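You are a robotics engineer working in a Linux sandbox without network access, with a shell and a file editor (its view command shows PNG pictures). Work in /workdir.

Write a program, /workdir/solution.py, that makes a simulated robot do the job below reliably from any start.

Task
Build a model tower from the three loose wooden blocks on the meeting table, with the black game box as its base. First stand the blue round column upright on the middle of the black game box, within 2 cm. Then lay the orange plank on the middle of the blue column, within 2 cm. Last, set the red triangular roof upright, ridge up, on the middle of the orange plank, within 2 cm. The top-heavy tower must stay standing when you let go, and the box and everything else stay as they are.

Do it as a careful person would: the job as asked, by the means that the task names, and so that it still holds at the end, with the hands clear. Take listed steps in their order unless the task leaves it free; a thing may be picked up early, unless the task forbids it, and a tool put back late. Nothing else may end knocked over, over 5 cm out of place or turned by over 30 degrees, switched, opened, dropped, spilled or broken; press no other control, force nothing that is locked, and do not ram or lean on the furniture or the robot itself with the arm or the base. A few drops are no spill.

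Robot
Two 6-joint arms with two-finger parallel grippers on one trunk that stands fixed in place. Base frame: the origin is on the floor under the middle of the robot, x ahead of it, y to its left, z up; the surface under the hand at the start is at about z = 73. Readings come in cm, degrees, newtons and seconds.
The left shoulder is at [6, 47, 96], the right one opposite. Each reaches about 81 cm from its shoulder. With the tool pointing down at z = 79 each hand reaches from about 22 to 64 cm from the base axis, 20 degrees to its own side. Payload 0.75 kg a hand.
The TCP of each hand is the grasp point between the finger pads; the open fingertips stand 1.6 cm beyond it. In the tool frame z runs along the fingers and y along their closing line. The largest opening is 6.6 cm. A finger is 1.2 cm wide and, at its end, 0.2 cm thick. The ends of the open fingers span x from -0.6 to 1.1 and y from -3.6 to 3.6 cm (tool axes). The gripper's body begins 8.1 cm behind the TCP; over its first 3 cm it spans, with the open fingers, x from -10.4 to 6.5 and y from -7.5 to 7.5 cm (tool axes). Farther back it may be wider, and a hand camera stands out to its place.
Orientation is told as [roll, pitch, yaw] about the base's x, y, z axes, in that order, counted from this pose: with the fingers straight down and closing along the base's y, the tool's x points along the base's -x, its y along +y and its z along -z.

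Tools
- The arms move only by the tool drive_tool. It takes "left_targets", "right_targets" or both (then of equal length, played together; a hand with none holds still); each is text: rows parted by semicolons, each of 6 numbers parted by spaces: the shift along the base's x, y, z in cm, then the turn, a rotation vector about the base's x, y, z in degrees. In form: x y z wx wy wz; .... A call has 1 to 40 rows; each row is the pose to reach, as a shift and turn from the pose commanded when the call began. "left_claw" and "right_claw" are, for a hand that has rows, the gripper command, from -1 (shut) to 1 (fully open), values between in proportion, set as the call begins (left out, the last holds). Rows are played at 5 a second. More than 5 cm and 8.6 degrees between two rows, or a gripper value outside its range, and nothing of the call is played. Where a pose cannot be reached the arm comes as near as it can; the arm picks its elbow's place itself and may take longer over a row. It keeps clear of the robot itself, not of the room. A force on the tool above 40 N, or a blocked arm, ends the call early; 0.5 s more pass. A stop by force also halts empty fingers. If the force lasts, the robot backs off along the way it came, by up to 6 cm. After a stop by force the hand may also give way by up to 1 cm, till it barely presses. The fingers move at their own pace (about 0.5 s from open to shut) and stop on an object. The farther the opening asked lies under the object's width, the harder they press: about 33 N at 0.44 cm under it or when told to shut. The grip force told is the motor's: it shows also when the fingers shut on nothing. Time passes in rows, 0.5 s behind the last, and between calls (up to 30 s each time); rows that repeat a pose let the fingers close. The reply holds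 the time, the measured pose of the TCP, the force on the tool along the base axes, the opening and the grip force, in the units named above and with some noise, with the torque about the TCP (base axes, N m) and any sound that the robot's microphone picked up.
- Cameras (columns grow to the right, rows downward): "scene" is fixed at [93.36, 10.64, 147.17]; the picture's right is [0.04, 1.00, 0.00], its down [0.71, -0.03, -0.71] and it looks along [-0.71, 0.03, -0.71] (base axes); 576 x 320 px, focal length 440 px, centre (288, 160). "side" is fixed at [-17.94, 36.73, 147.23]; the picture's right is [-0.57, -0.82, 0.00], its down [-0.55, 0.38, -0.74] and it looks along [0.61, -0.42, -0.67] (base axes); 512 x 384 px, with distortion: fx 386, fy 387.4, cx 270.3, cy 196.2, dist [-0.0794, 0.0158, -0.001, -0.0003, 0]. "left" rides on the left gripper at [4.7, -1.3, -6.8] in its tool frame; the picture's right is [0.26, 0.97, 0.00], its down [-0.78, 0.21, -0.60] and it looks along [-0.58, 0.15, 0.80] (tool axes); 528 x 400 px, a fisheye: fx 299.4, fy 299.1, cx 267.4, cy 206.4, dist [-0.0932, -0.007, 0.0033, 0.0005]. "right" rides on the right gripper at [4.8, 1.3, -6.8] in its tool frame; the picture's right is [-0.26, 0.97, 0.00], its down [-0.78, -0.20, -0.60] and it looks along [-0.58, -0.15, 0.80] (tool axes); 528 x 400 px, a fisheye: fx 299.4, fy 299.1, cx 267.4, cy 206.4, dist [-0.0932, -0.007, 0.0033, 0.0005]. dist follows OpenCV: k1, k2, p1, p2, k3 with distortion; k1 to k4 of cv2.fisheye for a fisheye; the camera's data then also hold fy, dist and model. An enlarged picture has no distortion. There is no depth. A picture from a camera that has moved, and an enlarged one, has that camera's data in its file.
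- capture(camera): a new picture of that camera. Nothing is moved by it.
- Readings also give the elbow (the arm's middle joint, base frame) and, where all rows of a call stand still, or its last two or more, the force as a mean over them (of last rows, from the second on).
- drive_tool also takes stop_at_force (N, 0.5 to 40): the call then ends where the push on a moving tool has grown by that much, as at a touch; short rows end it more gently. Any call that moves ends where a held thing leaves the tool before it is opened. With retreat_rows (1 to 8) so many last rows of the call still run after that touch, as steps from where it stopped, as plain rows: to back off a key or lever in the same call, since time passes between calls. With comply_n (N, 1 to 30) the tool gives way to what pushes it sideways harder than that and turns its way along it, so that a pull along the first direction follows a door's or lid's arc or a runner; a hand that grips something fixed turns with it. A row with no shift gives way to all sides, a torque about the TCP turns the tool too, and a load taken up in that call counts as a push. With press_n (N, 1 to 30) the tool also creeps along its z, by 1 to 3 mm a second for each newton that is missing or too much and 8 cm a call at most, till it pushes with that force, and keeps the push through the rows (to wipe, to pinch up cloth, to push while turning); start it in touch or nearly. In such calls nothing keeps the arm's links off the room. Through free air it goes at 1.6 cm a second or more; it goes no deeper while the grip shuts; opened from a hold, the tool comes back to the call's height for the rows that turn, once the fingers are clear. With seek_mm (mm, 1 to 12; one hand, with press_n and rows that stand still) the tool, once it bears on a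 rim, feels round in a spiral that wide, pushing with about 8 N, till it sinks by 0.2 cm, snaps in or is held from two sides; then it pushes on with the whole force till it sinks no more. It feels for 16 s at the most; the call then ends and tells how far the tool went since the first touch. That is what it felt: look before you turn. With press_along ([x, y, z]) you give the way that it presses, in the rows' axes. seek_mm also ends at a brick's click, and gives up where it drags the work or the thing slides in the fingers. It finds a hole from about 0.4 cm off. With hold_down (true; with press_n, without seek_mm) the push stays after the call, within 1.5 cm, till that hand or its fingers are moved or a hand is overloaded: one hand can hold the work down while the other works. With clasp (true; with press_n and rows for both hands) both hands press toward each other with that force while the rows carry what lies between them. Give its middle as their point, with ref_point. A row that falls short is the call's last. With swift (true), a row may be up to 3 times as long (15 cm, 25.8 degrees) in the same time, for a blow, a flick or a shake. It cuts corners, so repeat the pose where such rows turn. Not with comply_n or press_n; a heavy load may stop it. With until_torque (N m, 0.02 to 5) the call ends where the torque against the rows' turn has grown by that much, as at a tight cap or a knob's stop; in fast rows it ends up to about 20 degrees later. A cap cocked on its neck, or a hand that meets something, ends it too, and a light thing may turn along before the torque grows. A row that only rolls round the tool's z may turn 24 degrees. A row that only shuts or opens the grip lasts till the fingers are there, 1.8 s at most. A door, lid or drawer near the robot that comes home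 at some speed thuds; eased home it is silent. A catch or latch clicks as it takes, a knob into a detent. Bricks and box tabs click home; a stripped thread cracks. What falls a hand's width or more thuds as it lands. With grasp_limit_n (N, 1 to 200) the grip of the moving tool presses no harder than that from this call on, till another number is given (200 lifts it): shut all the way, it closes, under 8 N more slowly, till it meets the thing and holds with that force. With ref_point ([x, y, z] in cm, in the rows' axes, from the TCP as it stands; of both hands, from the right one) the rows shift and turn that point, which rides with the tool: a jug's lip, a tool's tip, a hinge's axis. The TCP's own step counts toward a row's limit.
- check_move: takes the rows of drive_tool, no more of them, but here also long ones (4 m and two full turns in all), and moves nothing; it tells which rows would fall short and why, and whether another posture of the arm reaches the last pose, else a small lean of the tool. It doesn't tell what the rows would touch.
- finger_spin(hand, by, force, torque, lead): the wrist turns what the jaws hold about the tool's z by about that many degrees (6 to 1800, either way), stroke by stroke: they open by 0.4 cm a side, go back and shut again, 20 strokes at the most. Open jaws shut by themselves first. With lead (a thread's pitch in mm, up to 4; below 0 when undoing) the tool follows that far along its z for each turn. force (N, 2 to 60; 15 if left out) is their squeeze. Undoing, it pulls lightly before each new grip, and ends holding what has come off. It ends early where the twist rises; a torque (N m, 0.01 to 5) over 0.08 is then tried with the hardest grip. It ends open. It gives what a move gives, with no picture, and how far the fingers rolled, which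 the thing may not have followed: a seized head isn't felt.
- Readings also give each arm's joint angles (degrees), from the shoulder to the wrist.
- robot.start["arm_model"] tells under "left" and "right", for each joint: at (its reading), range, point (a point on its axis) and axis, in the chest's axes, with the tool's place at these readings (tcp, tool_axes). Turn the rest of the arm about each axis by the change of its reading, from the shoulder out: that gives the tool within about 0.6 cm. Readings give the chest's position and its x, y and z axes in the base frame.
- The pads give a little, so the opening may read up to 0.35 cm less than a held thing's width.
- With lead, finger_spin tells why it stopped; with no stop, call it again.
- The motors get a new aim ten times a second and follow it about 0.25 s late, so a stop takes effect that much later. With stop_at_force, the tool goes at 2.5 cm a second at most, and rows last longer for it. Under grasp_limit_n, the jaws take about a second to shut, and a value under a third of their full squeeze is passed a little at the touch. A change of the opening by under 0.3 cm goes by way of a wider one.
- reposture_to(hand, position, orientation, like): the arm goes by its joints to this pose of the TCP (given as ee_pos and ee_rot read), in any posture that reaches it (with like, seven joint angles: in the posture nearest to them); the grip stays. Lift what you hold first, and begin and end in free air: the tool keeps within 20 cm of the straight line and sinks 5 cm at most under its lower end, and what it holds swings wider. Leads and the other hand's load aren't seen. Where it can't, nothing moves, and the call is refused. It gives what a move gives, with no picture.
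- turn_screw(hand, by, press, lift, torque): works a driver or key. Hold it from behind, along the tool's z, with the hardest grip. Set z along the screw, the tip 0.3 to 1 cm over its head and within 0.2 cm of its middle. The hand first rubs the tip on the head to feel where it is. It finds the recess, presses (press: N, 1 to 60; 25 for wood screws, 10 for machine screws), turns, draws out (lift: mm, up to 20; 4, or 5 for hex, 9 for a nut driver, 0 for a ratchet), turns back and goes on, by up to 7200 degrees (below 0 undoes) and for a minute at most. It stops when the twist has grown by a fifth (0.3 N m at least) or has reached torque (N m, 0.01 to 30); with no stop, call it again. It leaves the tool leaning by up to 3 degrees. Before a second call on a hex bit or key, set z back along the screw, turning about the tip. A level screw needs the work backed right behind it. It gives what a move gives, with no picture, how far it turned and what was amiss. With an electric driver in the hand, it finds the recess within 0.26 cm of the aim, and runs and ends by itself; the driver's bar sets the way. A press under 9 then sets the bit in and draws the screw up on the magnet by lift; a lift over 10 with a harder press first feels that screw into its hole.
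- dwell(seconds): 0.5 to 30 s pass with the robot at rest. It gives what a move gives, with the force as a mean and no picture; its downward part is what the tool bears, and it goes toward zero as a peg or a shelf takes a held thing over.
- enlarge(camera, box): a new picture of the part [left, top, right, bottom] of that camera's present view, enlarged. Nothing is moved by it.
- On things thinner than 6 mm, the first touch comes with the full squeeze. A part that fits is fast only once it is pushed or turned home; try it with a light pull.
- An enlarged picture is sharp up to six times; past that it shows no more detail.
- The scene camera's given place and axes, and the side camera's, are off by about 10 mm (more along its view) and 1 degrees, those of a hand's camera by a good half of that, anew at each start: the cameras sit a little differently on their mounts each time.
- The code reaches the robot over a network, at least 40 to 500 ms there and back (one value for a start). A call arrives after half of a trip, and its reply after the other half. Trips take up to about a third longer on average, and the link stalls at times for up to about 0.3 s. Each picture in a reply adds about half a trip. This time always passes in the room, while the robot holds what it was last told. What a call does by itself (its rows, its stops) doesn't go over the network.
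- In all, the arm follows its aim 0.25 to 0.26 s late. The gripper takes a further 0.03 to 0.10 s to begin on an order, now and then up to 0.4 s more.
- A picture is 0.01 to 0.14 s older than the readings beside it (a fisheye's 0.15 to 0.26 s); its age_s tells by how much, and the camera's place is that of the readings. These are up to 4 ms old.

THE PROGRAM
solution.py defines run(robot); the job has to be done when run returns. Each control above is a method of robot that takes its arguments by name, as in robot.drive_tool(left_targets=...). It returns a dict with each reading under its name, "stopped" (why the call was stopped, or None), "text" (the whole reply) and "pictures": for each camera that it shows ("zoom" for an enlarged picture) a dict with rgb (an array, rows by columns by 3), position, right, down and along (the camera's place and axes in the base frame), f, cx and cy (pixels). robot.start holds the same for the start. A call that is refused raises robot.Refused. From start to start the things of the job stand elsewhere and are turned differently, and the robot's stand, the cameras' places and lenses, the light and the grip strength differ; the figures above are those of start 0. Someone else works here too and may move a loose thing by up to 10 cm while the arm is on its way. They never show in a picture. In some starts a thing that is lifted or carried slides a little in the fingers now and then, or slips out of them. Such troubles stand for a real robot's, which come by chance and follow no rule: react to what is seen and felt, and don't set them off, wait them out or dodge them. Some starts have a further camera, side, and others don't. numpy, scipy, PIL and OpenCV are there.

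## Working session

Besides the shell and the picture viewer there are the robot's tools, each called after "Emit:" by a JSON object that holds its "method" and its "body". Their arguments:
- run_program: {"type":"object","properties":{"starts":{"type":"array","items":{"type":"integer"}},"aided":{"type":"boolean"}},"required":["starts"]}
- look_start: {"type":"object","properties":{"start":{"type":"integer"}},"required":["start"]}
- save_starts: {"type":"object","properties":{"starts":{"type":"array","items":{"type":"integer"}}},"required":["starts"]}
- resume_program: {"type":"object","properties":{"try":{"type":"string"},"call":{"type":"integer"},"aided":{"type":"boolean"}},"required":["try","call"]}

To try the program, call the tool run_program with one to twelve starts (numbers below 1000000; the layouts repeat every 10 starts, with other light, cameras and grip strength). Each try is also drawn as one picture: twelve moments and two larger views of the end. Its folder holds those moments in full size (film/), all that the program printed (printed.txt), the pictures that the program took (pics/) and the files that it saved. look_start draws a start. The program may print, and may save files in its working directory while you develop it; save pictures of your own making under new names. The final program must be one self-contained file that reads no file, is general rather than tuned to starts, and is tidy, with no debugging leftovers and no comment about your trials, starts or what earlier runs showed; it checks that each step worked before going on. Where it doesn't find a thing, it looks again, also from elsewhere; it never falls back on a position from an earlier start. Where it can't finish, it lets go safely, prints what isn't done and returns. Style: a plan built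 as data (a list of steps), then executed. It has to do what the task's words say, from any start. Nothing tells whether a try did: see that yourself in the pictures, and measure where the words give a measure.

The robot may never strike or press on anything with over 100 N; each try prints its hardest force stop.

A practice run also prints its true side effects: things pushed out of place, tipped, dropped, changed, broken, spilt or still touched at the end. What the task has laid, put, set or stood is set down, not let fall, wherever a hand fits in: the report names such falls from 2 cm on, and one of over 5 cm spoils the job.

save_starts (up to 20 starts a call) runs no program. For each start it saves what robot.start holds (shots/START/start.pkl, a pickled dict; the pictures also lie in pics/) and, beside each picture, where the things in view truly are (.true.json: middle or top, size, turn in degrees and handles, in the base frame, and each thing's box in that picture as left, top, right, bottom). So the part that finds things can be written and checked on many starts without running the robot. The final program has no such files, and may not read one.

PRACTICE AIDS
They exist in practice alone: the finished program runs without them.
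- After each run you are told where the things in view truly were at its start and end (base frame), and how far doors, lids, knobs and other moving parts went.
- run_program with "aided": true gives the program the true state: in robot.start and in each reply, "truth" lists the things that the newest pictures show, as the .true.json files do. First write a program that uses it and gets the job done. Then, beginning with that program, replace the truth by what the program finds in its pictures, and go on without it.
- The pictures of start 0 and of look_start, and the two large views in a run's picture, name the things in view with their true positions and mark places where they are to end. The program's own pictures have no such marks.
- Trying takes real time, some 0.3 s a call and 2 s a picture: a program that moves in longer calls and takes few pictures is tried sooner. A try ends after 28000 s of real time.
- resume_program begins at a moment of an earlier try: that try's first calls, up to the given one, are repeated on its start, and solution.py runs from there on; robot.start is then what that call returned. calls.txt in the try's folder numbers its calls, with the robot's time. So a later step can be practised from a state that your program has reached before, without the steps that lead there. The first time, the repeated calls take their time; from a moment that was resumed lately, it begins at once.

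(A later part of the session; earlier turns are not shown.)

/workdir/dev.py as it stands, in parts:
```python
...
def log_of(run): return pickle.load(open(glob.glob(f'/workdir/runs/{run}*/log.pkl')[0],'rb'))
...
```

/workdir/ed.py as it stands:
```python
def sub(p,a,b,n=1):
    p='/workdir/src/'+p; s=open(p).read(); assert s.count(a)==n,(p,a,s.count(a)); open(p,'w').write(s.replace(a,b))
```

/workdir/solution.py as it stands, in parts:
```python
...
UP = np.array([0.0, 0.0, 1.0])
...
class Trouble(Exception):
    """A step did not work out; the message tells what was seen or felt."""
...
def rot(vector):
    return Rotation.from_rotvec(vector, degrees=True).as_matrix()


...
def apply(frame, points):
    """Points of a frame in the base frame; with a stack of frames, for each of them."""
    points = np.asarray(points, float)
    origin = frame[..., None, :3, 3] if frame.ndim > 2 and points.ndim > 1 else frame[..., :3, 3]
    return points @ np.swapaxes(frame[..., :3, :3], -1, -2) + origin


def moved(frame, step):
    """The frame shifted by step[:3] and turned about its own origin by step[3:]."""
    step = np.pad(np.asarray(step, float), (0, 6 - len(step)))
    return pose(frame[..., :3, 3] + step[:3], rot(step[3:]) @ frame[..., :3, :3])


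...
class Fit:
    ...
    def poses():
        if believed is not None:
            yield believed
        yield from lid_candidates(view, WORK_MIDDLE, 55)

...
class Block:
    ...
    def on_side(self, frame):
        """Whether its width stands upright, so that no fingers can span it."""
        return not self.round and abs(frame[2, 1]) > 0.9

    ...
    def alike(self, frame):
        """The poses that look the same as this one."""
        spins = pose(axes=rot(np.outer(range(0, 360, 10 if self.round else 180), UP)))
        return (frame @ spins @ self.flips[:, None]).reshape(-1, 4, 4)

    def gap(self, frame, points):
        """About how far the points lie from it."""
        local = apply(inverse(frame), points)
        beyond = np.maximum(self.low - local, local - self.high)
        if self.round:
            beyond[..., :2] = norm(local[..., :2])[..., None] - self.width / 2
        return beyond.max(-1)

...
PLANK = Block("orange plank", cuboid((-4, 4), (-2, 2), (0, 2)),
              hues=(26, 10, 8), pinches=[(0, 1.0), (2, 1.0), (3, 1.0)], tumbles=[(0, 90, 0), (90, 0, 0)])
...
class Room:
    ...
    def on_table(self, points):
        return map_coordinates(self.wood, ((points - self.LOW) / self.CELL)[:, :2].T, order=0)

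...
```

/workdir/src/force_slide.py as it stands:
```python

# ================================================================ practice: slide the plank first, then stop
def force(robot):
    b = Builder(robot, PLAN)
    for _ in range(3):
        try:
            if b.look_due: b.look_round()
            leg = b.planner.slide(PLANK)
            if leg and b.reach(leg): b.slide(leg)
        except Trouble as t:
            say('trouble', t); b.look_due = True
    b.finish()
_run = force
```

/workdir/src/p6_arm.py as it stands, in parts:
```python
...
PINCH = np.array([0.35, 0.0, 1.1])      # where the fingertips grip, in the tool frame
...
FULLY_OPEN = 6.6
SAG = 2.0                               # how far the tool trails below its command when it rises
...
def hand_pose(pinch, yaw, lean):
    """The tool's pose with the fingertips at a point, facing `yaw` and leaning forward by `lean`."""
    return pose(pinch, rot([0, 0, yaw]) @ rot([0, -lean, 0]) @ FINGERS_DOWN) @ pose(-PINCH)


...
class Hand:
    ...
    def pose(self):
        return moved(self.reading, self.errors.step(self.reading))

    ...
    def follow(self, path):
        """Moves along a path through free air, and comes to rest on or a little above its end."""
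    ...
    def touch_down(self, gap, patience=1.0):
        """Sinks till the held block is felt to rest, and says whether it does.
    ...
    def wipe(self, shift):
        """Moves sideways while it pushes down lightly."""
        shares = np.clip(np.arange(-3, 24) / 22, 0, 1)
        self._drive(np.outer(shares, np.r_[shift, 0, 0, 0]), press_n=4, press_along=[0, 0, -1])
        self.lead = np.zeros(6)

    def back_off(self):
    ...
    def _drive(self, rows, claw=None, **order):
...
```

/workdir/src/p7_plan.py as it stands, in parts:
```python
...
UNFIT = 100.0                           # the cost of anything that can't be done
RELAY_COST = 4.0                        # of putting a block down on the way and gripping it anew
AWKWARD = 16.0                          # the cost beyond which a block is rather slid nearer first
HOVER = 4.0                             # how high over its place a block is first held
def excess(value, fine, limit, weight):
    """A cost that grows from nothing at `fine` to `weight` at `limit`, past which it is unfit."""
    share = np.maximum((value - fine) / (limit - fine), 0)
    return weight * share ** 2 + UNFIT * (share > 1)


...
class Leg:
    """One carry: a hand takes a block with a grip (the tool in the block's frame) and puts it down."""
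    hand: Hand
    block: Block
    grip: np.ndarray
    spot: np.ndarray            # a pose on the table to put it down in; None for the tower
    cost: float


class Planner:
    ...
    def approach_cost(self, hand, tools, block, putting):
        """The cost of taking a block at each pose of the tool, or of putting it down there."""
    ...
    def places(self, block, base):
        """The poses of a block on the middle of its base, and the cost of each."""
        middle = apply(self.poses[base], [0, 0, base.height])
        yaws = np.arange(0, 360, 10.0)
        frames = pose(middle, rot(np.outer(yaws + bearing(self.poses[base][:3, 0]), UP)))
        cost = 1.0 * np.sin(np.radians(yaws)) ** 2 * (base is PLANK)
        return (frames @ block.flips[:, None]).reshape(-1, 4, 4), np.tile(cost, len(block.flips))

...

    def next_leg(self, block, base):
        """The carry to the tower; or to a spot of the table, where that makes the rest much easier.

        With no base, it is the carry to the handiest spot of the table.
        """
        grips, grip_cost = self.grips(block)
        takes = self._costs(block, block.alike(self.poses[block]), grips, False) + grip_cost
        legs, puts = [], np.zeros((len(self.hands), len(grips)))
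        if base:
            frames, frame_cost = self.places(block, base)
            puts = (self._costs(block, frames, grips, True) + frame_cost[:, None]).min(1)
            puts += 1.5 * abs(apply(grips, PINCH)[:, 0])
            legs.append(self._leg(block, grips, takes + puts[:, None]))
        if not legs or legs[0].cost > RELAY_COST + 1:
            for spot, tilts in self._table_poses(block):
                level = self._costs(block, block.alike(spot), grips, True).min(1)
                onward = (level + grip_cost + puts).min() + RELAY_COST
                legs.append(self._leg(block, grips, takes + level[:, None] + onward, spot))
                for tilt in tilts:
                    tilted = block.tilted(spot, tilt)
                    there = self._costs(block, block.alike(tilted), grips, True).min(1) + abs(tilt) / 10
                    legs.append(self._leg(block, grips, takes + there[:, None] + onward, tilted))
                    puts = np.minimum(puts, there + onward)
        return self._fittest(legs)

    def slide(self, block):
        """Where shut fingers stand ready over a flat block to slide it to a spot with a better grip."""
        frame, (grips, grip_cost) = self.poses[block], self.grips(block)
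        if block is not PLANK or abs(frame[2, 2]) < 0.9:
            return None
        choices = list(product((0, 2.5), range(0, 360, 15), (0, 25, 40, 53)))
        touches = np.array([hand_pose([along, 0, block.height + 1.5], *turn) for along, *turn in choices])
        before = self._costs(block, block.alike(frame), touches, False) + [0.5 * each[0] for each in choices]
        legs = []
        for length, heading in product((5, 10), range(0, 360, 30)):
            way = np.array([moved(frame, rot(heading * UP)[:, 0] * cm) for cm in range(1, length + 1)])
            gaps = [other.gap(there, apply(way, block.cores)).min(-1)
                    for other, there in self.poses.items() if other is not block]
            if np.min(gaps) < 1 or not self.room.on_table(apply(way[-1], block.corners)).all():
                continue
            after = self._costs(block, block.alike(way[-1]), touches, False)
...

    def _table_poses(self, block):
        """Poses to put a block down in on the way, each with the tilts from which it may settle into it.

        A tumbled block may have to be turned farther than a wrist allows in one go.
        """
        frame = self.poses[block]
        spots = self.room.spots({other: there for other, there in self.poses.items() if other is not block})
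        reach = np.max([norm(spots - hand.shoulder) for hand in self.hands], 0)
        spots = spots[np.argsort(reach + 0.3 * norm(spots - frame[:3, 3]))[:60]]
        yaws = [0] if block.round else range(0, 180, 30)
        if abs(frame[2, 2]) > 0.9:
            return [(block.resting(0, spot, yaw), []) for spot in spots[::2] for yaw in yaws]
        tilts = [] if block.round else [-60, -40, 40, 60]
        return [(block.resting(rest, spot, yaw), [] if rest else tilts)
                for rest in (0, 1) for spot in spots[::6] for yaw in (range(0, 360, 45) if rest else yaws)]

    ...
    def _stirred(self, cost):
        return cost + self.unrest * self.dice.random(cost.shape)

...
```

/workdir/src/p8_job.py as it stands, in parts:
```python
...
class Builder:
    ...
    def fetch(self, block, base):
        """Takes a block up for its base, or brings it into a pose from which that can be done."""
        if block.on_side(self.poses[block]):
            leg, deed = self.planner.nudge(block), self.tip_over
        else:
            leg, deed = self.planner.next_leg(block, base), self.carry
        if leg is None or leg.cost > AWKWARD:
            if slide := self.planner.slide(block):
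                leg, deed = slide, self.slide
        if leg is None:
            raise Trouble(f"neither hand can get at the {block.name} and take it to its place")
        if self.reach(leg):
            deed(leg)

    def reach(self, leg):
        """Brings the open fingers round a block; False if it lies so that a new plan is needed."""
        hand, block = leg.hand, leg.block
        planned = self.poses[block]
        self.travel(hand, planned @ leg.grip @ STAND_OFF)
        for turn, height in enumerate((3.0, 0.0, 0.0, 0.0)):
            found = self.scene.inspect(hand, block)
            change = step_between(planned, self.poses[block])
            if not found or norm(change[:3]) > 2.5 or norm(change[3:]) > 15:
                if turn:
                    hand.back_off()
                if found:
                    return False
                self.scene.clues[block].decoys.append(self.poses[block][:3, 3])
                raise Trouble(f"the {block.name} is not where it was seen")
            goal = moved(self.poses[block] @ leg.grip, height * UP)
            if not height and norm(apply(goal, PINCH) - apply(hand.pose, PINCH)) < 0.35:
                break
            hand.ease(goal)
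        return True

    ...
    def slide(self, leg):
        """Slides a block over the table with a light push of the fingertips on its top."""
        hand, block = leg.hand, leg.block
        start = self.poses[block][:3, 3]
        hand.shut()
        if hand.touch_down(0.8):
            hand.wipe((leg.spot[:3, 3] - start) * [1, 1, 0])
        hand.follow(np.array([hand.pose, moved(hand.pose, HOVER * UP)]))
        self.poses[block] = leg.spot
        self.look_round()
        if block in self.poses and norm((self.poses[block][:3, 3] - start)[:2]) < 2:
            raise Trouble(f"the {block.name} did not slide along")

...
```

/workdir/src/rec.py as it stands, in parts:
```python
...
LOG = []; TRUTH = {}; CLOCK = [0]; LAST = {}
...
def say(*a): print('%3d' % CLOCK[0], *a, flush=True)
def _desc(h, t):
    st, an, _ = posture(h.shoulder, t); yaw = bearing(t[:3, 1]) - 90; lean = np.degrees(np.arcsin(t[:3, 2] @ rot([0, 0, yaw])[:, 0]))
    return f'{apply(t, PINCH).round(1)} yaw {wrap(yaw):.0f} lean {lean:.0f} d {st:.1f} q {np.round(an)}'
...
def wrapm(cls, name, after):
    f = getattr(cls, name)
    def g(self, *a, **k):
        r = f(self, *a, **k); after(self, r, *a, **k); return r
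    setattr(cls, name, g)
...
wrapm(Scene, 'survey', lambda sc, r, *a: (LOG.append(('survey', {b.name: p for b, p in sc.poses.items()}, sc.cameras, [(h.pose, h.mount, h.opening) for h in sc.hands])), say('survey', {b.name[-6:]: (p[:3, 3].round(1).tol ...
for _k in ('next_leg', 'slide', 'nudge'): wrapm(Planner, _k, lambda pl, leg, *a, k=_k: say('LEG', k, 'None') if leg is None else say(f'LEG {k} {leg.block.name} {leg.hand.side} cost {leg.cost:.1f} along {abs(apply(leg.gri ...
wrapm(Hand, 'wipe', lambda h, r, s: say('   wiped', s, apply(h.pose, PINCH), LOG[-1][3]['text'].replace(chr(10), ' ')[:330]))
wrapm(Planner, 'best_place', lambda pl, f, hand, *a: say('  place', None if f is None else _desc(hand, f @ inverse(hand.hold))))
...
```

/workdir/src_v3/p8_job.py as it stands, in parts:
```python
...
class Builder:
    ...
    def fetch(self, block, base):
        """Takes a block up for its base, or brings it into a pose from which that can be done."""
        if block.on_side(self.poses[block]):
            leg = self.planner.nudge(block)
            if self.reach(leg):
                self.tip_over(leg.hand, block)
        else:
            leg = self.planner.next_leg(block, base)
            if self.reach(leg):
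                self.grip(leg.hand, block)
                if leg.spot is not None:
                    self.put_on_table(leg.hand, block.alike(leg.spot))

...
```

```bash
cd /workdir && grep -v "look\|route\|eased" runs/011_start58/printed.txt | cut -c1-170; grep -v "look\|route\|eased" runs/011_start56/printed.txt | cut -c1-170;  cat > t_calls.py <<'E'
from dev import *
def show(run,a,b,side):
    calls=[e for e in log_of(run) if e[0]=='call']
    for i,e in enumerate(calls,1):
        if a<=i<=b and e[1]!='capture':
            r=e[3]; rows=e[2].get(side+'_targets','').split(';')
            print(i,e[1][:5],len(rows),rows[-1][:45],e[2].get(side+'_claw',''),'|',r['clock'],r[side+'_ee_pos'],r[side+'_ee_rot'],r[side+'_ft_force'],r[side+'_grip_width'],r['stopped'], [l for l in r['text'].split('\n') if not l.startswith(('left','right','chest','clock'))])
if __name__=='__main__': show(sys.argv[1],int(sys.argv[2]),int(sys.argv[3]),sys.argv[4])
E
python t_calls.py 011_start56 26 36 left; python t_calls.py 011_start56 69 77 left;  python t_calls.py 011_start56 114 123 left; python t_calls.py 011_start58 63 70 right
```

```text
  0 survey {'me box': ([44.8, -15.0, 77.0], 73, 0), 'd roof': ([21.8, -21.2, 73.0], 178, 0), ' plank': ([66.6, -14.9, 73.0], 1, 0), 'column': ([44.7, 5.6, 73.0], 0, 0)} c
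  0 LEG slide orange plank right cost 6.3 along 0 skew 45 [ 66.6 -14.9  76.5] yaw 46 lean 40 d 56.2 q [ 29.  30. -43.] RELAY [ 66.65 -24.93]
  4      inspect orange plank True credit 0.90 shown 1.00 pinch [-4.89 -4.89 10.58] err [ 0.13 -0.25 -0.  ] tilt 0.0/0
 15      inspect orange plank True credit 0.73 shown 0.97 pinch [-0.01 -0.1   6.51] err [ 0.16 -0.13 -0.  ] tilt 0.0/0
 24      inspect orange plank True credit 0.99 shown 1.00 pinch [-0.07 -0.17  3.02] err [ 0.31 -0.    0.  ] tilt 0.0/0
 27      inspect orange plank True credit 0.97 shown 1.00 pinch [-0.07 -0.3   2.74] err [0.31 0.05 0.  ] tilt 0.0/0
 29    shut 3.86
 33    touch_down True gap 0.80 moved [ 0.07  0.14  0.06  0.07 -0.34  0.05]
 34    wiped [ -0.39 -10.32  -0.  ] [ 67.46 -22.75  75.48] clock: 73.8 left_ee_pos: [25.25, 36.83, 104.93] left_ee_rot: [-2.8, -3.6, -55.0] left_ft_force: [2.9, -1.6, -1.
 35 trouble the right arm fell short of its path
 43 survey {'me box': ([44.8, -15.0, 77.0], 73, 0), 'd roof': ([21.8, -21.2, 73.0], 178, 0), ' plank': ([66.1, -25.0, 73.0], 51, 0), 'column': ([44.7, 5.6, 73.0], 0, 0)} 
 43 LEG slide orange plank right cost 5.2 along 0 skew -30 [ 66.1 -25.   76.5] yaw 21 lean 25 d 55.4 q [ 1. 41. -1.] RELAY [ 57.46 -30.  ]
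 46      inspect orange plank True credit 0.95 shown 1.00 pinch [-5.87  2.03 11.71] err [ 0.32  0.14 -0.  ] tilt 0.0/0
 57      inspect orange plank True credit 0.91 shown 1.00 pinch [ 0.29 -0.08  6.45] err [ 0.21 -0.07  0.  ] tilt 0.0/0
 62      inspect orange plank True credit 0.90 shown 1.00 pinch [-0.01  0.05  3.46] err [ 0.19 -0.06 -0.  ] tilt 0.0/0
 63    shut 0.0
 68    touch_down True gap 0.80 moved [ 0.26  0.07 -0.27  0.29 -0.63  0.1 ]
 69    wiped [-8.79 -5.18  0.  ] [ 58.44 -29.38  75.88] clock: 143.2 left_ee_pos: [25.19, 36.85, 105.04] left_ee_rot: [-2.7, -3.8, -55.0] left_ft_force: [0.0, -1.2, -0.3]
 78 survey {'me box': ([44.8, -15.0, 77.0], 73, 0), 'd roof': ([21.8, -21.2, 73.0], 178, 0), ' plank': ([57.5, -30.0, 73.0], 51, 0), 'column': ([44.7, 5.6, 73.0], 0, 0)} 
 78 LEG slide orange plank right cost 4.8 along 0 skew -60 [ 57.5 -30.   76.5] yaw -9 lean 25 d 46.7 q [-26.  31.  52.] RELAY [ 59.96 -34.33]
 81      inspect orange plank True credit 0.90 shown 1.00 pinch [-3.78  3.69 11.2 ] err [ 0.09  0.41 -0.  ] tilt 0.0/0
 91      inspect orange plank True credit 0.99 shown 1.00 pinch [ 0.2  -0.05  6.46] err [-0.03  0.25 -0.  ] tilt 0.0/0
 97      inspect orange plank True credit 0.97 shown 1.00 pinch [-0.03 -0.04  3.29] err [-0.04  0.26 -0.  ] tilt 0.0/0
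 98    shut 0.0
103    touch_down True gap 0.80 moved [ 0.24  0.06 -0.38  0.14 -0.65  0.3 ]
104    wiped [ 2.69 -4.42  0.  ] [ 59.65 -33.82  75.92] clock: 207.9 left_ee_pos: [25.18, 36.85, 105.06] left_ee_rot: [-2.7, -3.9, -55.0] left_ft_force: [-0.9, -0.1, -0.5
113 survey {'me box': ([44.8, -15.0, 77.0], 73, 0), 'd roof': ([21.8, -21.2, 73.0], 178, 0), ' plank': ([60.0, -34.3, 73.0], 51, 0), 'column': ([44.7, 5.6, 73.0], 0, 0)} 
113 cpu 59 extra pics None
  0 survey {'me box': ([51.2, -3.6, 77.0], -55, 0), 'd roof': ([28.6, -17.9, 73.0], 46, 0), ' plank': ([62.9, 18.2, 73.0], 43, 0), 'column': ([49.7, 21.9, 73.0], 0, 0)} c
  0 LEG slide orange plank left cost 6.9 along 0 skew -60 [62.9 18.2 76.5] yaw -17 lean 25 d 55.3 q [  8.  41. -17.] RELAY [58.58 20.72]
  4      inspect orange plank True credit 0.93 shown 1.00 pinch [-3.57  4.81 12.35] err [ 0.64  0.42 -0.  ] tilt 0.0/0
 17      inspect orange plank True credit 0.98 shown 1.00 pinch [0.13 0.2  6.59] err [ 0.76  0.12 -0.  ] tilt 0.0/0
 23      inspect orange plank True credit 0.87 shown 1.00 pinch [-0.21  0.11  3.3 ] err [ 0.86  0.12 -0.  ] tilt 0.0/0
 24    shut 0.0
 29    touch_down True gap 0.80 moved [ 0.3  -0.15 -0.37 -0.45 -0.82 -0.22]
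 30    wiped [-5.1   2.09  0.  ] [59.05 20.5  73.9 ] clock: 71.3 left_ee_pos: [59.16, 20.69, 74.42] left_ee_rot: [-0.4, -23.8, -12.3] left_ft_force: [18.3, -7.8, 4.5] lef
 39 survey {'me box': ([51.2, -3.6, 77.0], -55, 0), 'd roof': ([28.6, -17.9, 73.0], 46, 0), ' plank': ([62.8, 18.2, 73.0], 46, 0), 'column': ([49.7, 21.9, 73.0], 0, 0)} c
 39 trouble the orange plank did not slide along
 45 survey {'me box': ([51.2, -3.6, 77.0], -55, 0), 'd roof': ([28.6, -17.9, 73.0], 46, 0), ' plank': ([62.8, 18.2, 73.0], 46, 0), 'column': ([49.7, 21.9, 73.0], 0, 0)} c
 45 LEG slide orange plank left cost 6.9 along 0 skew -75 [62.8 18.2 76.5] yaw -29 lean 25 d 55.1 q [-2. 40.  4.] RELAY [58.45 20.66]
 48      inspect orange plank True credit 0.89 shown 1.00 pinch [-2.11  4.77 11.27] err [ 0.4   0.05 -0.  ] tilt 0.0/0
 60      inspect orange plank True credit 0.98 shown 1.00 pinch [-0.14  0.12  6.59] err [ 0.62  0.06 -0.  ] tilt 0.0/0
 66      inspect orange plank True credit 0.92 shown 1.00 pinch [0.02 0.16 3.02] err [ 0.64  0.01 -0.  ] tilt 0.0/0
 69      inspect orange plank True credit 0.90 shown 1.00 pinch [0.09 0.2  2.99] err [ 0.65  0.01 -0.  ] tilt 0.0/0
 71    shut 0.0
 75    touch_down True gap 0.80 moved [ 0.11 -0.04 -0.   -0.09 -0.42  0.05]
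 76    wiped [-4.73  2.23  0.  ] [58.81 20.44 74.59] clock: 155.1 left_ee_pos: [59.12, 20.64, 75.1] left_ee_rot: [-0.7, -24.0, -24.8] left_ft_force: [2.6, 0.2, 5.5] left_
 85 survey {'me box': ([51.2, -3.6, 77.0], -55, 0), 'd roof': ([28.6, -17.9, 73.0], 46, 0), ' plank': ([62.1, 18.7, 73.0], 46, 0), 'column': ([49.7, 21.9, 73.0], 0, 0)} c
 85 trouble the orange plank did not slide along
 91 survey {'me box': ([51.2, -3.6, 77.0], -55, 0), 'd roof': ([28.6, -17.9, 73.0], 46, 0), ' plank': ([62.1, 18.7, 73.0], 46, 0), 'column': ([49.7, 21.9, 73.0], 0, 0)} c
 91 LEG slide orange plank left cost 6.1 along 0 skew -75 [62.1 18.7 76.5] yaw -29 lean 25 d 54.3 q [-2. 38.  3.] RELAY [57.76 21.15]
 94      inspect orange plank True credit 0.90 shown 1.00 pinch [-3.03  4.61 11.73] err [ 0.32 -0.02 -0.  ] tilt 0.0/0
104      inspect orange plank True credit 0.99 shown 1.00 pinch [-0.16  0.2   6.63] err [ 0.55 -0.04 -0.  ] tilt 0.0/0
113      inspect orange plank True credit 0.92 shown 1.00 pinch [-0.01  0.08  3.18] err [ 0.55 -0.16 -0.  ] tilt 0.0/0
114    shut 0.0
121    touch_down True gap 0.80 moved [ 0.52 -0.25 -0.34 -0.79 -1.64  0.1 ]
122    wiped [-5.4   1.51  0.  ] [58.18 21.12 73.89] clock: 238.2 left_ee_pos: [58.62, 21.44, 74.37] left_ee_rot: [-1.0, -23.3, -25.2] left_ft_force: [11.0, -3.3, 6.7] le
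131 survey {'me box': ([51.2, -3.6, 77.0], -55, 0), 'd roof': ([28.6, -17.9, 73.0], 46, 0), ' plank': ([62.8, 19.3, 73.0], 48, 0), 'column': ([49.7, 21.9, 73.0], 0, 0)} c
131 trouble the orange plank did not slide along
131 cpu 77 extra pics None
26 drive 1 -0.000 -0.000 -0.400 0.000 0.000 0.000  | 61.4 [63.65, 18.65, 76.4] [-0.5, -22.9, -12.1] [-7.8, 4.1, 7.4] 0.0 None []
27 drive 1 -0.000 -0.000 -0.380 0.000 0.000 0.000  | 62.6 [63.73, 18.59, 76.39] [-0.5, -23.1, -12.1] [-18.0, 10.0, 10.3] 0.0 None []
28 drive 1 -0.000 -0.000 -0.370 0.000 0.000 0.000  | 63.8 [63.84, 18.53, 76.38] [-0.6, -23.4, -12.1] [-18.1, 10.0, 12.1] 0.0 None []
29 drive 1 0.000 0.000 0.850 0.000 0.000 0.000  | 65.0 [63.85, 18.54, 76.36] [-0.6, -23.5, -12.1] [3.4, -0.6, 6.2] 0.0 None []
30 drive 27  -5.099 2.088 0.000 0.000 0.000 0.000  | 71.3 [59.16, 20.69, 74.42] [-0.4, -23.8, -12.3] [18.3, -7.8, 4.5] 0.0 None []
31 drive 3  0.008 0.001 5.986 -0.039 0.019 -0.024  | 72.9 [58.17, 21.07, 77.55] [0.3, -21.1, -12.3] [15.9, -8.7, -8.0] 0.0 None []
32 drive 4  0.000 0.000 0.000 0.000 0.000 0.000 1 | 75.1 [57.91, 21.12, 77.52] [0.4, -20.7, -12.6] [16.4, -8.8, -7.9] 6.59 None []
33 drive 22  -33.647 9.258 23.270 14.040 22.268 -40.182  | 80.9 [25.31, 29.48, 103.04] [-0.8, 3.4, -53.2] [8.7, -9.0, 2.7] 6.59 None []
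36 dwell 1   | 83.9 [25.18, 29.63, 103.05] [-0.9, 3.6, -53.2] [7.8, -7.7, 0.2] 6.59 None []
70 drive 1 0.081 -0.199 0.487 -0.120 -0.861 0.166  | 141.3 [63.46, 18.58, 76.39] [-0.9, -22.6, -24.7] [14.1, -6.8, -0.5] 6.59 None []
71 drive 5  0.000 0.000 0.000 0.000 0.000 0.000 -1 | 143.7 [63.42, 18.47, 76.37] [-1.0, -22.8, -24.7] [9.8, -5.3, -1.2] 0.0 None []
72 drive 1 -0.000 -0.000 -0.400 0.000 0.000 0.000  | 145.0 [63.51, 18.41, 76.41] [-1.0, -23.2, -24.7] [5.6, -3.0, -0.4] 0.0 None []
73 drive 1 -0.000 -0.000 -0.400 0.000 0.000 0.000  | 146.3 [63.53, 18.42, 76.42] [-0.9, -23.2, -24.7] [-0.8, 1.6, 3.5] 0.0 None []
74 drive 1 -0.000 -0.000 -0.400 0.000 0.000 0.000  | 147.4 [63.63, 18.38, 76.47] [-0.9, -23.6, -24.7] [-4.1, 2.9, 4.7] 0.0 None []
75 drive 1 0.000 0.000 1.100 0.000 0.000 0.000  | 148.6 [63.52, 18.43, 76.37] [-0.9, -23.2, -24.7] [5.1, -2.3, -1.8] 0.0 None []
76 drive 27  -4.726 2.233 0.000 0.000 0.000 0.000  | 155.1 [59.12, 20.64, 75.1] [-0.7, -24.0, -24.8] [2.6, 0.2, 5.5] 0.0 None []
77 drive 3  0.009 0.001 5.984 -0.043 0.022 -0.028  | 156.6 [58.47, 20.97, 78.34] [-0.7, -21.6, -24.8] [5.4, -1.9, -7.9] 0.0 None []
114 drive 5  0.000 0.000 0.000 0.000 0.000 0.000 -1 | 223.7 [63.51, 19.98, 76.7] [-1.2, -22.0, -25.2] [2.2, -1.0, 1.8] 0.0 None []
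115 drive 1 -0.000 -0.000 -0.400 0.000 0.000 0.000  | 225.0 [63.62, 19.91, 76.74] [-1.2, -22.4, -25.2] [1.9, -0.4, 3.3] 0.0 None []
116 drive 1 -0.000 -0.000 -0.400 0.000 0.000 0.000  | 226.2 [63.65, 19.9, 76.6] [-1.2, -22.5, -25.2] [-9.2, 5.1, 4.5] 0.0 None []
117 drive 1 -0.000 -0.000 -0.400 0.000 0.000 0.000  | 227.3 [63.73, 19.85, 76.39] [-1.2, -22.8, -25.1] [-5.1, 1.6, 6.3] 0.0 None []
118 drive 1 -0.000 -0.000 -0.390 0.000 0.000 0.000  | 228.5 [63.82, 19.8, 76.39] [-1.2, -23.2, -25.1] [-5.0, 2.5, 8.7] 0.0 None []
119 drive 1 -0.000 -0.000 -0.390 0.000 0.000 0.000  | 229.6 [63.92, 19.76, 76.36] [-1.2, -23.5, -25.1] [-10.9, 4.6, 11.9] 0.0 None []
120 drive 1 -0.000 -0.000 -0.360 0.000 0.000 0.000  | 230.7 [64.01, 19.72, 76.36] [-1.2, -23.8, -25.1] [-17.8, 8.3, 14.1] 0.0 None []
121 drive 1 0.000 0.000 0.910 0.000 0.000 0.000  | 231.8 [64.02, 19.72, 76.36] [-1.2, -23.8, -25.1] [-9.6, 3.4, 6.6] 0.0 None []
122 drive 27  -5.401 1.506 0.000 0.000 0.000 0.000  | 238.2 [58.62, 21.44, 74.37] [-1.0, -23.3, -25.2] [11.0, -3.3, 6.7] 0.0 None []
123 drive 3  0.010 0.004 5.981 -0.035 0.014 -0.028  | 239.7 [57.83, 21.74, 77.65] [-1.2, -20.8, -25.1] [8.3, -3.0, -8.5] 0.0 None []
63 drive 5  0.000 0.000 0.000 0.000 0.000 0.000 -1 | 131.4 [66.21, -24.56, 77.34] [-0.1, -25.8, 19.4] [-1.7, -0.4, 3.9] 0.0 None []
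64 drive 1 -0.000 -0.000 -0.400 0.000 0.000 0.000  | 132.6 [66.23, -24.56, 77.12] [-0.1, -25.9, 19.4] [-1.3, -0.8, 5.6] 0.0 None []
65 drive 1 -0.000 -0.000 -0.400 0.000 0.000 0.000  | 133.6 [66.29, -24.55, 77.09] [-0.1, -26.1, 19.4] [-13.9, -5.7, 7.7] 0.0 None []
66 drive 1 -0.000 -0.000 -0.400 0.000 0.000 0.000  | 134.7 [66.34, -24.54, 77.06] [-0.1, -26.2, 19.4] [-23.2, -8.5, 11.8] 0.0 None []
67 drive 1 -0.000 -0.000 -0.400 0.000 0.000 0.000  | 135.8 [66.46, -24.5, 77.04] [-0.1, -26.5, 19.5] [-17.2, -5.3, 14.3] 0.0 None []
68 drive 1 0.000 0.000 0.920 0.000 0.000 0.000  | 136.9 [66.47, -24.49, 77.07] [-0.1, -26.5, 19.5] [-13.5, -4.5, 4.7] 0.0 None []
69 drive 27  -8.790 -5.177 0.000 0.000 0.000 0.000  | 143.2 [58.5, -29.13, 77.06] [-0.1, -28.3, 19.7] [18.6, 9.3, 8.4] 0.0 None []
70 drive 3  0.003 -0.002 5.993 -0.014 0.001 -0.002  | 144.7 [57.06, -29.94, 79.51] [-0.1, -24.0, 19.6] [10.2, 3.7, -7.7] 0.0 None []
```

```bash
cd /workdir && python - <<'E'
from ed import sub
s=open('src/p7_plan.py').read()
a=s.index('    def next_leg(self'); b=s.index('    def _table_poses(self')
new='''    def next_leg(self, block, base):
        """The best next thing to do with a block to get it onto its base; with no base, out of the way."""
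        legs = self._nudges(block) if block.on_side(self.poses[block]) else self._carries(block, base)
        if block is PLANK and all(leg.cost > AWKWARD for leg in legs):
            legs += self._slides(block)
        if not any(leg.cost < UNFIT for leg in legs):
            raise Trouble(f"neither hand can get at the {block.name} and take it to its place")
        return min(legs, key=lambda leg: leg.cost)

    def _carries(self, block, base):
        """The carry to the tower; and those to spots of the table, if that may make the rest much easier."""
        grips, grip_cost = self.grips(block)
        takes = self._costs(block, self.poses[block], grips, False) + grip_cost
        legs, puts = [], np.zeros((len(self.hands), len(grips)))
        if base:
            frames, frame_cost = self.places(block, base)
            puts = np.array([self.approach_cost(hand, frames[:, None] @ grips, block, True)
                             for hand in self.hands])
            puts = (puts + frame_cost[:, None]).min(1) + 1.5 * abs(apply(grips, PINCH)[:, 0])
            legs.append(self._leg("carry", block, grips, takes + puts[:, None]))
        if takes.min() < UNFIT and all(leg.cost > RELAY_COST + 1 for leg in legs):
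            for spot, tilts in self._table_poses(block):
                level = self._costs(block, spot, grips, True).min(1)
                onward = (level + grip_cost + puts).min() + RELAY_COST
                legs.append(self._leg("carry", block, grips, takes + level[:, None] + onward, spot))
                for tilt in tilts:
                    tilted = block.tilted(spot, tilt)
                    there = self._costs(block, tilted, grips, True).min(1) + abs(tilt) / 10
                    legs.append(self._leg("carry", block, grips, takes + there[:, None] + onward, tilted))
                    puts = np.minimum(puts, there + onward)
        return legs

    def _slides(self, block):
        """The ways to slide a flat block, by fingertips on its trailing half, to where it can be gripped."""
        frame, (grips, grip_cost) = self.poses[block], self.grips(block)
        choices = list(product((0, 2.3), range(0, 360, 15), (0, 25, 40, 53)))
        touches = np.array([hand_pose([along, 0, block.height + 2.5], *turn) for along, *turn in choices])
        before = self._costs(block, frame, touches, False) + [0.5 * along for along, *_ in choices]
        legs = []
        for length, heading in product((5, 10), range(0, 360, 30)) if abs(frame[2, 2]) > 0.9 else ():
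            direction = rot(heading * UP)[:, 0]
            way = np.array([moved(frame, cm * direction) for cm in range(1, length + 1)])
            gaps = np.min([other.gap(there, apply(way, block.cores)).min(-1)
                           for other, there in self.poses.items() if other is not block], 0)
            if gaps.min() > 1 and self.room.on_table(apply(way[-1], block.corners)).all():
                onward = (self._costs(block, way[-1], grips, False) + grip_cost).min()
                onward += RELAY_COST + excess(gaps.mean(), 4, 1, 3)
                costs = np.maximum(before, self._costs(block, way[-1], touches, False)) + onward
                legs.append(self._leg("slide", block, touches, costs, way[-1]))
                legs[-1].grip[1, 3] -= 0.9 * direction @ frame[:3, 1]
        return legs

    def _nudges(self, block):
        """Where an open finger stands ready to push a block that lies on its side over onto its foot."""
        beside = pose([0, 1.2, block.height + 0.8 - FULLY_OPEN / 2], rot([-90, 0, 0]))
        grips = beside @ [hand_pose(np.zeros(3), *turn) for turn in product((0, 180), range(-45, 46, 15))]
        return [self._leg("tip over", block, grips, self._costs(block, self.poses[block], grips, False))]

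    def _costs(self, block, frame, grips, putting):
        """The costs by hand, by pose that looks like this one, and by grip."""
        tools = block.alike(frame)[:, None] @ grips
        return np.array([self.approach_cost(hand, tools, block, putting) for hand in self.hands])

    def _leg(self, deed, block, grips, costs, spot=None):
        costs = self._stirred(costs)
        side, source, choice = np.unravel_index(np.argmin(costs), costs.shape)
        grip = block.alike(np.eye(4))[source] @ grips[choice]
        return Leg(deed, self.hands[side], block, grip, spot, costs.min())

'''
open('src/p7_plan.py','w').write(s[:a]+new+s[b:])
sub('p7_plan.py','''    """One carry: a hand takes a block with a grip (the tool in the block's frame) and puts it down."""
    hand: Hand
    block: Block
    grip: np.ndarray
    spot: np.ndarray            # a pose on the table to put it down in; None for the tower
''','''    """One stage of a block's way to the tower."""
    deed: str                   # to "carry" it, to "slide" it or to "tip over" it
    hand: Hand
    block: Block
    grip: np.ndarray            # the tool in the block's frame as the deed begins
    spot: np.ndarray            # a pose on the table to bring it into, if any
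''')
s=open('src/p8_job.py').read()
a=s.index('        if block.on_side(self.poses[block]):\n            leg, deed'); b=s.index('    def reach(self')
open('src/p8_job.py','w').write(s[:a]+'''        leg = self.planner.next_leg(block, base)
        if self.reach(leg):
            {"carry": self.carry, "slide": self.slide, "tip over": self.tip_over}[leg.deed](leg)

'''+s[b:])
sub('p8_job.py','''        if hand.touch_down(0.8):
            hand.wipe((leg.spot[:3, 3] - start) * [1, 1, 0])
        hand.follow(np.array([hand.pose, moved(hand.pose, HOVER * UP)]))
''','''        hand.wipe((leg.spot[:3, 3] - start) * [1, 1, 0])
''')
sub('p6_arm.py','''        """Moves sideways while it pushes down lightly."""
        shares = np.clip(np.arange(-3, 24) / 22, 0, 1)
        self._drive(np.outer(shares, np.r_[shift, 0, 0, 0]), press_n=4, press_along=[0, 0, -1])
        self.lead = np.zeros(6)
''','''        """Sinks till it pushes lightly on what is below, keeps that up through a shift, and rises."""
        shares = np.clip(np.arange(-14, 26) / 24, 0, 1)
        self._drive(np.outer(shares, np.r_[shift, 0, 0, 0]), press_n=5, press_along=[0, 0, -1])
        self._drive(np.outer(range(2, 9, 2), np.r_[UP, 0, 0, 0]))
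        self.lead[2] = SAG
''')
sub('rec.py',"for _k in ('next_leg', 'slide', 'nudge'): wrapm(Planner, _k, lambda pl, leg, *a, k=_k: say('LEG', k, 'None') if leg is None else say(f'LEG {k} ","wrapm(Planner, 'next_leg', lambda pl, leg, *a: say(f'LEG {leg.deed} ")
sub('rec.py',", LOG[-1][3]['text'].replace(chr(10), ' ')[:330]))",", LOG[-2][3][h.side + '_ee_pos'], LOG[-2][3][h.side + '_ft_force']))")
sub('force_slide.py','''            leg = b.planner.slide(PLANK)
''','''            leg = min(b.planner._slides(PLANK), key=lambda l: l.cost); say('SLIDE', leg.cost, leg.spot[:2, 3], _desc(leg.hand, b.poses[PLANK] @ leg.grip))
''')
E
./mk.sh && cat src/force_slide.py >> solution.py
```

```text
1842 solution.py
```

Emit:
{"method": "run_program", "body": {"starts": [56,53], "aided": true}}

```text
start 56: the program ran to its end; ended at 214 s after 100 calls; force stops 0; side effects: none; picture: runs/012_start56/film.png
truly, at the start (base frame, cm): toy column middle [50.3, 21.8, 75.5], turned 86.0 degrees; game box middle [51.8, -3.8, 75.0], turned -56.0 degrees; toy plank middle [63.6, 18.2, 74.0], turned -135.0 degrees; toy roof middle [29.0, -17.8, 74.7], turned -135.0 degrees; torn carton front flap middle [61.8, 54.5, 96.6], turned to 100.0 degrees (shut 0.0, open 130.0)
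truly, at the end (base frame, cm): toy column middle [50.3, 21.8, 75.5], turned 86.0 degrees; game box middle [51.8, -3.8, 75.0], turned -56.0 degrees; toy plank middle [52.2, 29.0, 74.0], turned -136.0 degrees; toy roof middle [29.0, -17.8, 74.7], turned -135.0 degrees; torn carton front flap middle [61.8, 54.5, 96.6], turned to 100.0 degrees (shut 0.0, open 130.0)
truly, parts that move: torn carton front flap turns from 0 (shut) to 130 (open) degrees: 100 at the start, 100 to 100 on the way, 100 at the end
2 21.95] [59.4 26.4 77.5] yaw 33 lean 25 d 52.7 q [ 28.  52. -78.]
 28   route l worst 0.1 top 103
 31    look l lid  roll 0.8 off [-0.3 -0.3  0.3] [-1.1 -2.  -1. ] sd 0.71 
 31      inspect orange plank True credit 0.86 shown 1.00 pinch [-5.68  1.97 13.17] err [ 0.64  0.25 -0.  ] tilt 0.0/0
 43      eased, miss [ 0.04 -0.02  0.32  0.04 -0.02 -0.02]
 45    look l lid  roll 0.9 off [-0.4 -0.4  0.3] [-0.9 -2.2 -0.9] sd 0.66 
 45      inspect orange plank True credit 0.96 shown 1.00 pinch [-0.08  0.44  7.03] err [0.96 0.23 0.  ] tilt 0.0/0
 48      eased, miss [ 0.09 -0.01  0.02  0.1  -0.19  0.32]
 50    look l lid  roll 1.0 off [-0.3 -0.3  0.3] [-0.7 -2.3 -0.9] sd 0.60 
 50      inspect orange plank True credit 0.95 shown 1.00 pinch [-0.    0.22  4.39] err [0.95 0.23 0.  ] tilt 0.0/0
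 51    shut 0.0
 53    wiped [-3.18 -4.76 -0.  ] [56.41 22.41 79.91] [57.62, 22.12, 76.22] [1.7, -1.4, 6.4]
 54   route l worst 0.1 top 101
 61 survey {'me box': ([51.2, -3.6, 77.0], -55, 0), 'd roof': ([28.6, -17.9, 73.0], 46, 0), ' plank': ([59.2, 25.9, 73.0], 49, 0), 'column': ([49.7, 21.9, 73.0], 0, 0)} cpu 58
 61 trouble the orange plank did not slide along
 67 survey {'me box': ([51.2, -3.6, 77.0], -55, 0), 'd roof': ([28.6, -17.9, 73.0], 46, 0), ' plank': ([59.2, 25.9, 73.0], 49, 0), 'column': ([49.7, 21.9, 73.0], 0, 0)} cpu 59
 67 SLIDE 6.86598004303681 [50.52 30.85] [58.3 23.5 77.5] yaw 19 lean 25 d 51.4 q [ 27.  45. -66.]
 67   route l worst 0.0 top 104
 70    look l lid  roll 1.0 off [-0.3 -0.3  0.4] [-1.1 -2.3 -0.8] sd 0.67 
 70      inspect orange plank True credit 0.90 shown 1.00 pinch [-7.46  1.53 13.48] err [0.67 0.5  0.  ] tilt 0.0/0
 82      eased, miss [-0.13 -0.05  0.08 -0.06  0.08  0.2 ]
 84    look l lid  roll 1.0 off [-0.3 -0.3  0.4] [-1.  -2.4 -0.8] sd 0.63 
 84      inspect orange plank True credit 0.91 shown 1.00 pinch [-2.18 -0.76  7.36] err [0.76 0.44 0.  ] tilt 0.0/0
 87      eased, miss [ 0.05 -0.06  0.04 -0.03 -0.15 -0.19]
 89    look l lid  roll 1.0 off [-0.4 -0.3  0.4] [-0.9 -2.6 -0.8] sd 0.58 
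 89      inspect orange plank True credit 0.94 shown 1.00 pinch [-2.26 -0.83  4.39] err [0.75 0.42 0.  ] tilt 0.0/0
 90    shut 0.0
 92    wiped [-9.08  4.35 -0.  ] [49.55 28.8  80.68] [51.36, 28.22, 76.7] [14.9, -7.9, 10.3]
 93   route l worst 0.7 top 101
100 survey {'me box': ([51.2, -3.6, 77.0], -55, 0), 'd roof': ([28.6, -17.9, 73.0], 46, 0), ' plank': ([51.7, 29.0, 73.0], 45, 0), 'column': ([49.7, 21.9, 73.0], 0, 0)} cpu 76
100 cpu 76 extra pics None

start 53: the program ran to its end; ended at 181 s after 98 calls; force stops 0; side effects: none; picture: runs/012_start53/film.png
truly, at the start (base frame, cm): toy column middle [43.9, 34.0, 75.5], turned 121.0 degrees; game box middle [51.3, 0.1, 75.0], turned -31.0 degrees; toy plank middle [59.9, 18.7, 74.0], turned -135.0 degrees; toy roof middle [25.0, -10.3, 74.7], turned -135.0 degrees; torn carton front flap middle [54.8, 61.5, 96.6], turned to 100.0 degrees (shut 0.0, open 130.0); bag of wetsuits middle [72.7, 52.0, 91.3], turned -118.0 degrees; torn carton middle [72.7, 52.0, 83.0], turned -118.0 degrees
truly, at the end (base frame, cm): toy column middle [43.9, 34.0, 75.5], turned 121.0 degrees; game box middle [51.3, 0.1, 75.0], turned -31.0 degrees; toy plank middle [48.4, 21.2, 74.0], turned -135.0 degrees; toy roof middle [25.0, -10.3, 74.7], turned -135.0 degrees; torn carton front flap middle [54.8, 61.5, 96.6], turned to 100.0 degrees (shut 0.0, open 130.0)
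truly, parts that move: torn carton front flap turns from 0 (shut) to 130 (open) degrees: 100 at the start, 100 to 100 on the way, 100 at the end
 -18.]
 30   route l worst 0.0 top 103
 33    look l lid 108/129 108/129 107/129. roll 1.3 off [0.1 0.2 0.1] [-1.1  1.3  0. ] sd 0.34 
 33      inspect orange plank True credit 0.98 shown 1.00 pinch [-0.82  1.29 14.55] err [ 0.14 -0.1  -0.  ] tilt 0.0/0
 42      eased, miss [-0.02  0.02  0.14 -0.04  0.1   0.05]
 44    look l lid  roll 1.4 off [0.  0.1 0.1] [-1.1  1.2 -0. ] sd 0.53 
 44      inspect orange plank True credit 1.00 shown 1.00 pinch [ 0.12 -0.32  7.35] err [ 0.05 -0.15 -0.  ] tilt 0.0/0
 48      eased, miss [-0.03  0.02 -0.02  0.02  0.09  0.07]
 50    look l lid  roll 1.4 off [0.  0.1 0.1] [-1.1  1.  -0. ] sd 0.54 
 50      inspect orange plank True credit 0.98 shown 1.00 pinch [ 0.02 -0.17  4.51] err [ 0.04 -0.17 -0.  ] tilt 0.0/0
 51    shut 0.0
 53    wiped [2.38 3.81 0.  ] [51.83 23.18 80.41] [52.72, 21.95, 76.54] [-17.8, 6.0, 10.0]
 54   route l worst 0.0 top 101
 61 survey {'me box': ([51.5, 0.1, 77.0], -30, 0), 'd roof': ([25.2, -10.6, 73.0], 45, 0), ' plank': ([52.6, 23.1, 73.0], 45, 0), 'column': ([43.8, 33.7, 73.0], 0, 0)} cpu 31
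 61 SLIDE 4.692960724878328 [48.28 20.56] [52.8 22.9 77.5] yaw -15 lean -0 d 53.0 q [  0.  64. -12.]
 61   route l worst 0.0 top 104
 64    look l lid 56/71 56/71 57/71. roll 1.3 off [0. 0. 0.] [-1.   1.2  0. ] sd 0.51 
 64      inspect orange plank True credit 0.97 shown 1.00 pinch [-0.05  0.93 14.86] err [ 0.22 -0.21 -0.  ] tilt 0.0/0
 73      eased, miss [-0.1   0.07  0.02  0.14 -0.03  0.2 ]
 75    look l lid  roll 1.5 off [ 0.1 -0.   0.1] [-1.  1. -0.] sd 0.59 
 75      inspect orange plank True credit 0.98 shown 1.00 pinch [ 0.2  -0.45  7.5 ] err [ 0.08 -0.29 -0.  ] tilt 0.0/0
 80      eased, miss [ 0.18  0.01  0.31 -0.05 -0.37  0.06]
 82    look l lid  roll 1.6 off [0.1 0.  0.1] [-1.   0.8  0. ] sd 0.57 
 82      inspect orange plank True credit 0.95 shown 1.00 pinch [-0.1  -0.07  4.2 ] err [ 0.06 -0.32 -0.  ] tilt 0.0/0
 85      eased, miss [ 0.    0.09 -0.07 -0.03 -0.05  0.26]
 87    look l lid  roll 1.6 off [0.1 0.  0.2] [-1.3  0.5 -0. ] sd 0.54 
 87      inspect orange plank True credit 0.98 shown 1.00 pinch [-0.07 -0.31  4.58] err [ 0.06 -0.33 -0.  ] tilt 0.0/0
 88    shut 0.0
 90    wiped [-3.62 -2.45  0.  ] [48.1  20.68 80.34] [50.36, 20.6, 76.56] [20.4, -4.8, 12.6]
 91   route l worst 0.0 top 101
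 98 survey {'me box': ([51.5, 0.1, 77.0], -30, 0), 'd roof': ([25.2, -10.6, 73.0], 45, 0), ' plank': ([48.3, 20.6, 73.0], 45, 0), 'column': ([43.8, 33.7, 73.0], 0, 0)} cpu 35
 98 cpu 35 extra pics None
```

```bash
cd /workdir && for r in runs/012_*; do grep -v "look\|route\|eased" $r/printed.txt | sed -e "s/'me box.*' plank'/plank/" | cut -c1-150; done
```

```text
  0 survey {plank: ([60.1, 18.7, 73.0], 45, 0), 'column': ([43.8, 33.7, 73.0], 0, 0)} cpu 25
  0 SLIDE 4.790488432239811 [50.11 18.73] [60.6 18.3 77.5] yaw -0 lean 25 d 54.2 q [ 19.  44. -43.]
  4      inspect orange plank True credit 0.92 shown 1.00 pinch [-2.17  3.76 12.86] err [ 0.01 -0.68  0.  ] tilt 0.0/0
 14      inspect orange plank True credit 0.97 shown 0.95 pinch [ 0.2  -0.71  7.39] err [-0.12 -0.68  0.  ] tilt 0.0/0
 19      inspect orange plank True credit 0.94 shown 1.00 pinch [-0.1  -0.65  4.27] err [ 0.04 -0.62  0.  ] tilt 0.0/0
 20    shut 0.0
 22    wiped [-9.82  0.52 -0.  ] [49.79 18.73 79.92] [51.58, 17.83, 76.97] [18.2, -10.3, 10.1]
 30 survey {plank: ([50.1, 18.7, 73.0], 45, 0), 'column': ([43.8, 33.7, 73.0], 0, 0)} cpu 28
 30 SLIDE 4.699345738138172 [52.61 23.06] [50.3 18.6 77.5] yaw -15 lean -0 d 53.0 q [  0.  64. -18.]
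 33      inspect orange plank True credit 0.98 shown 1.00 pinch [-0.82  1.29 14.55] err [ 0.14 -0.1  -0.  ] tilt 0.0/0
 44      inspect orange plank True credit 1.00 shown 1.00 pinch [ 0.12 -0.32  7.35] err [ 0.05 -0.15 -0.  ] tilt 0.0/0
 50      inspect orange plank True credit 0.98 shown 1.00 pinch [ 0.02 -0.17  4.51] err [ 0.04 -0.17 -0.  ] tilt 0.0/0
 51    shut 0.0
 53    wiped [2.38 3.81 0.  ] [51.83 23.18 80.41] [52.72, 21.95, 76.54] [-17.8, 6.0, 10.0]
 61 survey {plank: ([52.6, 23.1, 73.0], 45, 0), 'column': ([43.8, 33.7, 73.0], 0, 0)} cpu 31
 61 SLIDE 4.692960724878328 [48.28 20.56] [52.8 22.9 77.5] yaw -15 lean -0 d 53.0 q [  0.  64. -12.]
 64      inspect orange plank True credit 0.97 shown 1.00 pinch [-0.05  0.93 14.86] err [ 0.22 -0.21 -0.  ] tilt 0.0/0
 75      inspect orange plank True credit 0.98 shown 1.00 pinch [ 0.2  -0.45  7.5 ] err [ 0.08 -0.29 -0.  ] tilt 0.0/0
 82      inspect orange plank True credit 0.95 shown 1.00 pinch [-0.1  -0.07  4.2 ] err [ 0.06 -0.32 -0.  ] tilt 0.0/0
 87      inspect orange plank True credit 0.98 shown 1.00 pinch [-0.07 -0.31  4.58] err [ 0.06 -0.33 -0.  ] tilt 0.0/0
 88    shut 0.0
 90    wiped [-3.62 -2.45  0.  ] [48.1  20.68 80.34] [50.36, 20.6, 76.56] [20.4, -4.8, 12.6]
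 98 survey {plank: ([48.3, 20.6, 73.0], 45, 0), 'column': ([43.8, 33.7, 73.0], 0, 0)} cpu 35
 98 cpu 35 extra pics None
  0 survey {plank: ([62.9, 18.2, 73.0], 43, 0), 'column': ([49.7, 21.9, 73.0], 0, 0)} cpu 25
  0 SLIDE 6.879841225455197 [58.58 20.72] [63.5 17.6 77.5] yaw -17 lean 25 d 56.2 q [  7.  44. -16.]
  4      inspect orange plank True credit 0.97 shown 1.00 pinch [-3.49  3.98 13.37] err [ 0.6   0.11 -0.  ] tilt 0.0/0
 15      inspect orange plank True credit 0.97 shown 1.00 pinch [-0.02 -0.74  7.49] err [ 0.72  0.04 -0.  ] tilt 0.0/0
 20      inspect orange plank False credit 0.17 shown 1.00 pinch [-2.42 -2.96  4.42] err [ 4.34 -4.76 -0.  ] tilt 0.0/0
 21 trouble the orange plank is not where it was seen
 28 survey {plank: ([59.5, 26.3, 73.0], 48, 0), 'column': ([49.7, 21.9, 73.0], 0, 0)} cpu 42
 28 SLIDE 6.9813014427498565 [57.02 21.95] [59.4 26.4 77.5] yaw 33 lean 25 d 52.7 q [ 28.  52. -78.]
 31      inspect orange plank True credit 0.86 shown 1.00 pinch [-5.68  1.97 13.17] err [ 0.64  0.25 -0.  ] tilt 0.0/0
 45      inspect orange plank True credit 0.96 shown 1.00 pinch [-0.08  0.44  7.03] err [0.96 0.23 0.  ] tilt 0.0/0
 50      inspect orange plank True credit 0.95 shown 1.00 pinch [-0.    0.22  4.39] err [0.95 0.23 0.  ] tilt 0.0/0
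 51    shut 0.0
 53    wiped [-3.18 -4.76 -0.  ] [56.41 22.41 79.91] [57.62, 22.12, 76.22] [1.7, -1.4, 6.4]
 61 survey {plank: ([59.2, 25.9, 73.0], 49, 0), 'column': ([49.7, 21.9, 73.0], 0, 0)} cpu 58
 61 trouble the orange plank did not slide along
 67 survey {plank: ([59.2, 25.9, 73.0], 49, 0), 'column': ([49.7, 21.9, 73.0], 0, 0)} cpu 59
 67 SLIDE 6.86598004303681 [50.52 30.85] [58.3 23.5 77.5] yaw 19 lean 25 d 51.4 q [ 27.  45. -66.]
 70      inspect orange plank True credit 0.90 shown 1.00 pinch [-7.46  1.53 13.48] err [0.67 0.5  0.  ] tilt 0.0/0
 84      inspect orange plank True credit 0.91 shown 1.00 pinch [-2.18 -0.76  7.36] err [0.76 0.44 0.  ] tilt 0.0/0
 89      inspect orange plank True credit 0.94 shown 1.00 pinch [-2.26 -0.83  4.39] err [0.75 0.42 0.  ] tilt 0.0/0
 90    shut 0.0
 92    wiped [-9.08  4.35 -0.  ] [49.55 28.8  80.68] [51.36, 28.22, 76.7] [14.9, -7.9, 10.3]
100 survey {plank: ([51.7, 29.0, 73.0], 45, 0), 'column': ([49.7, 21.9, 73.0], 0, 0)} cpu 76
100 cpu 76 extra pics None
```

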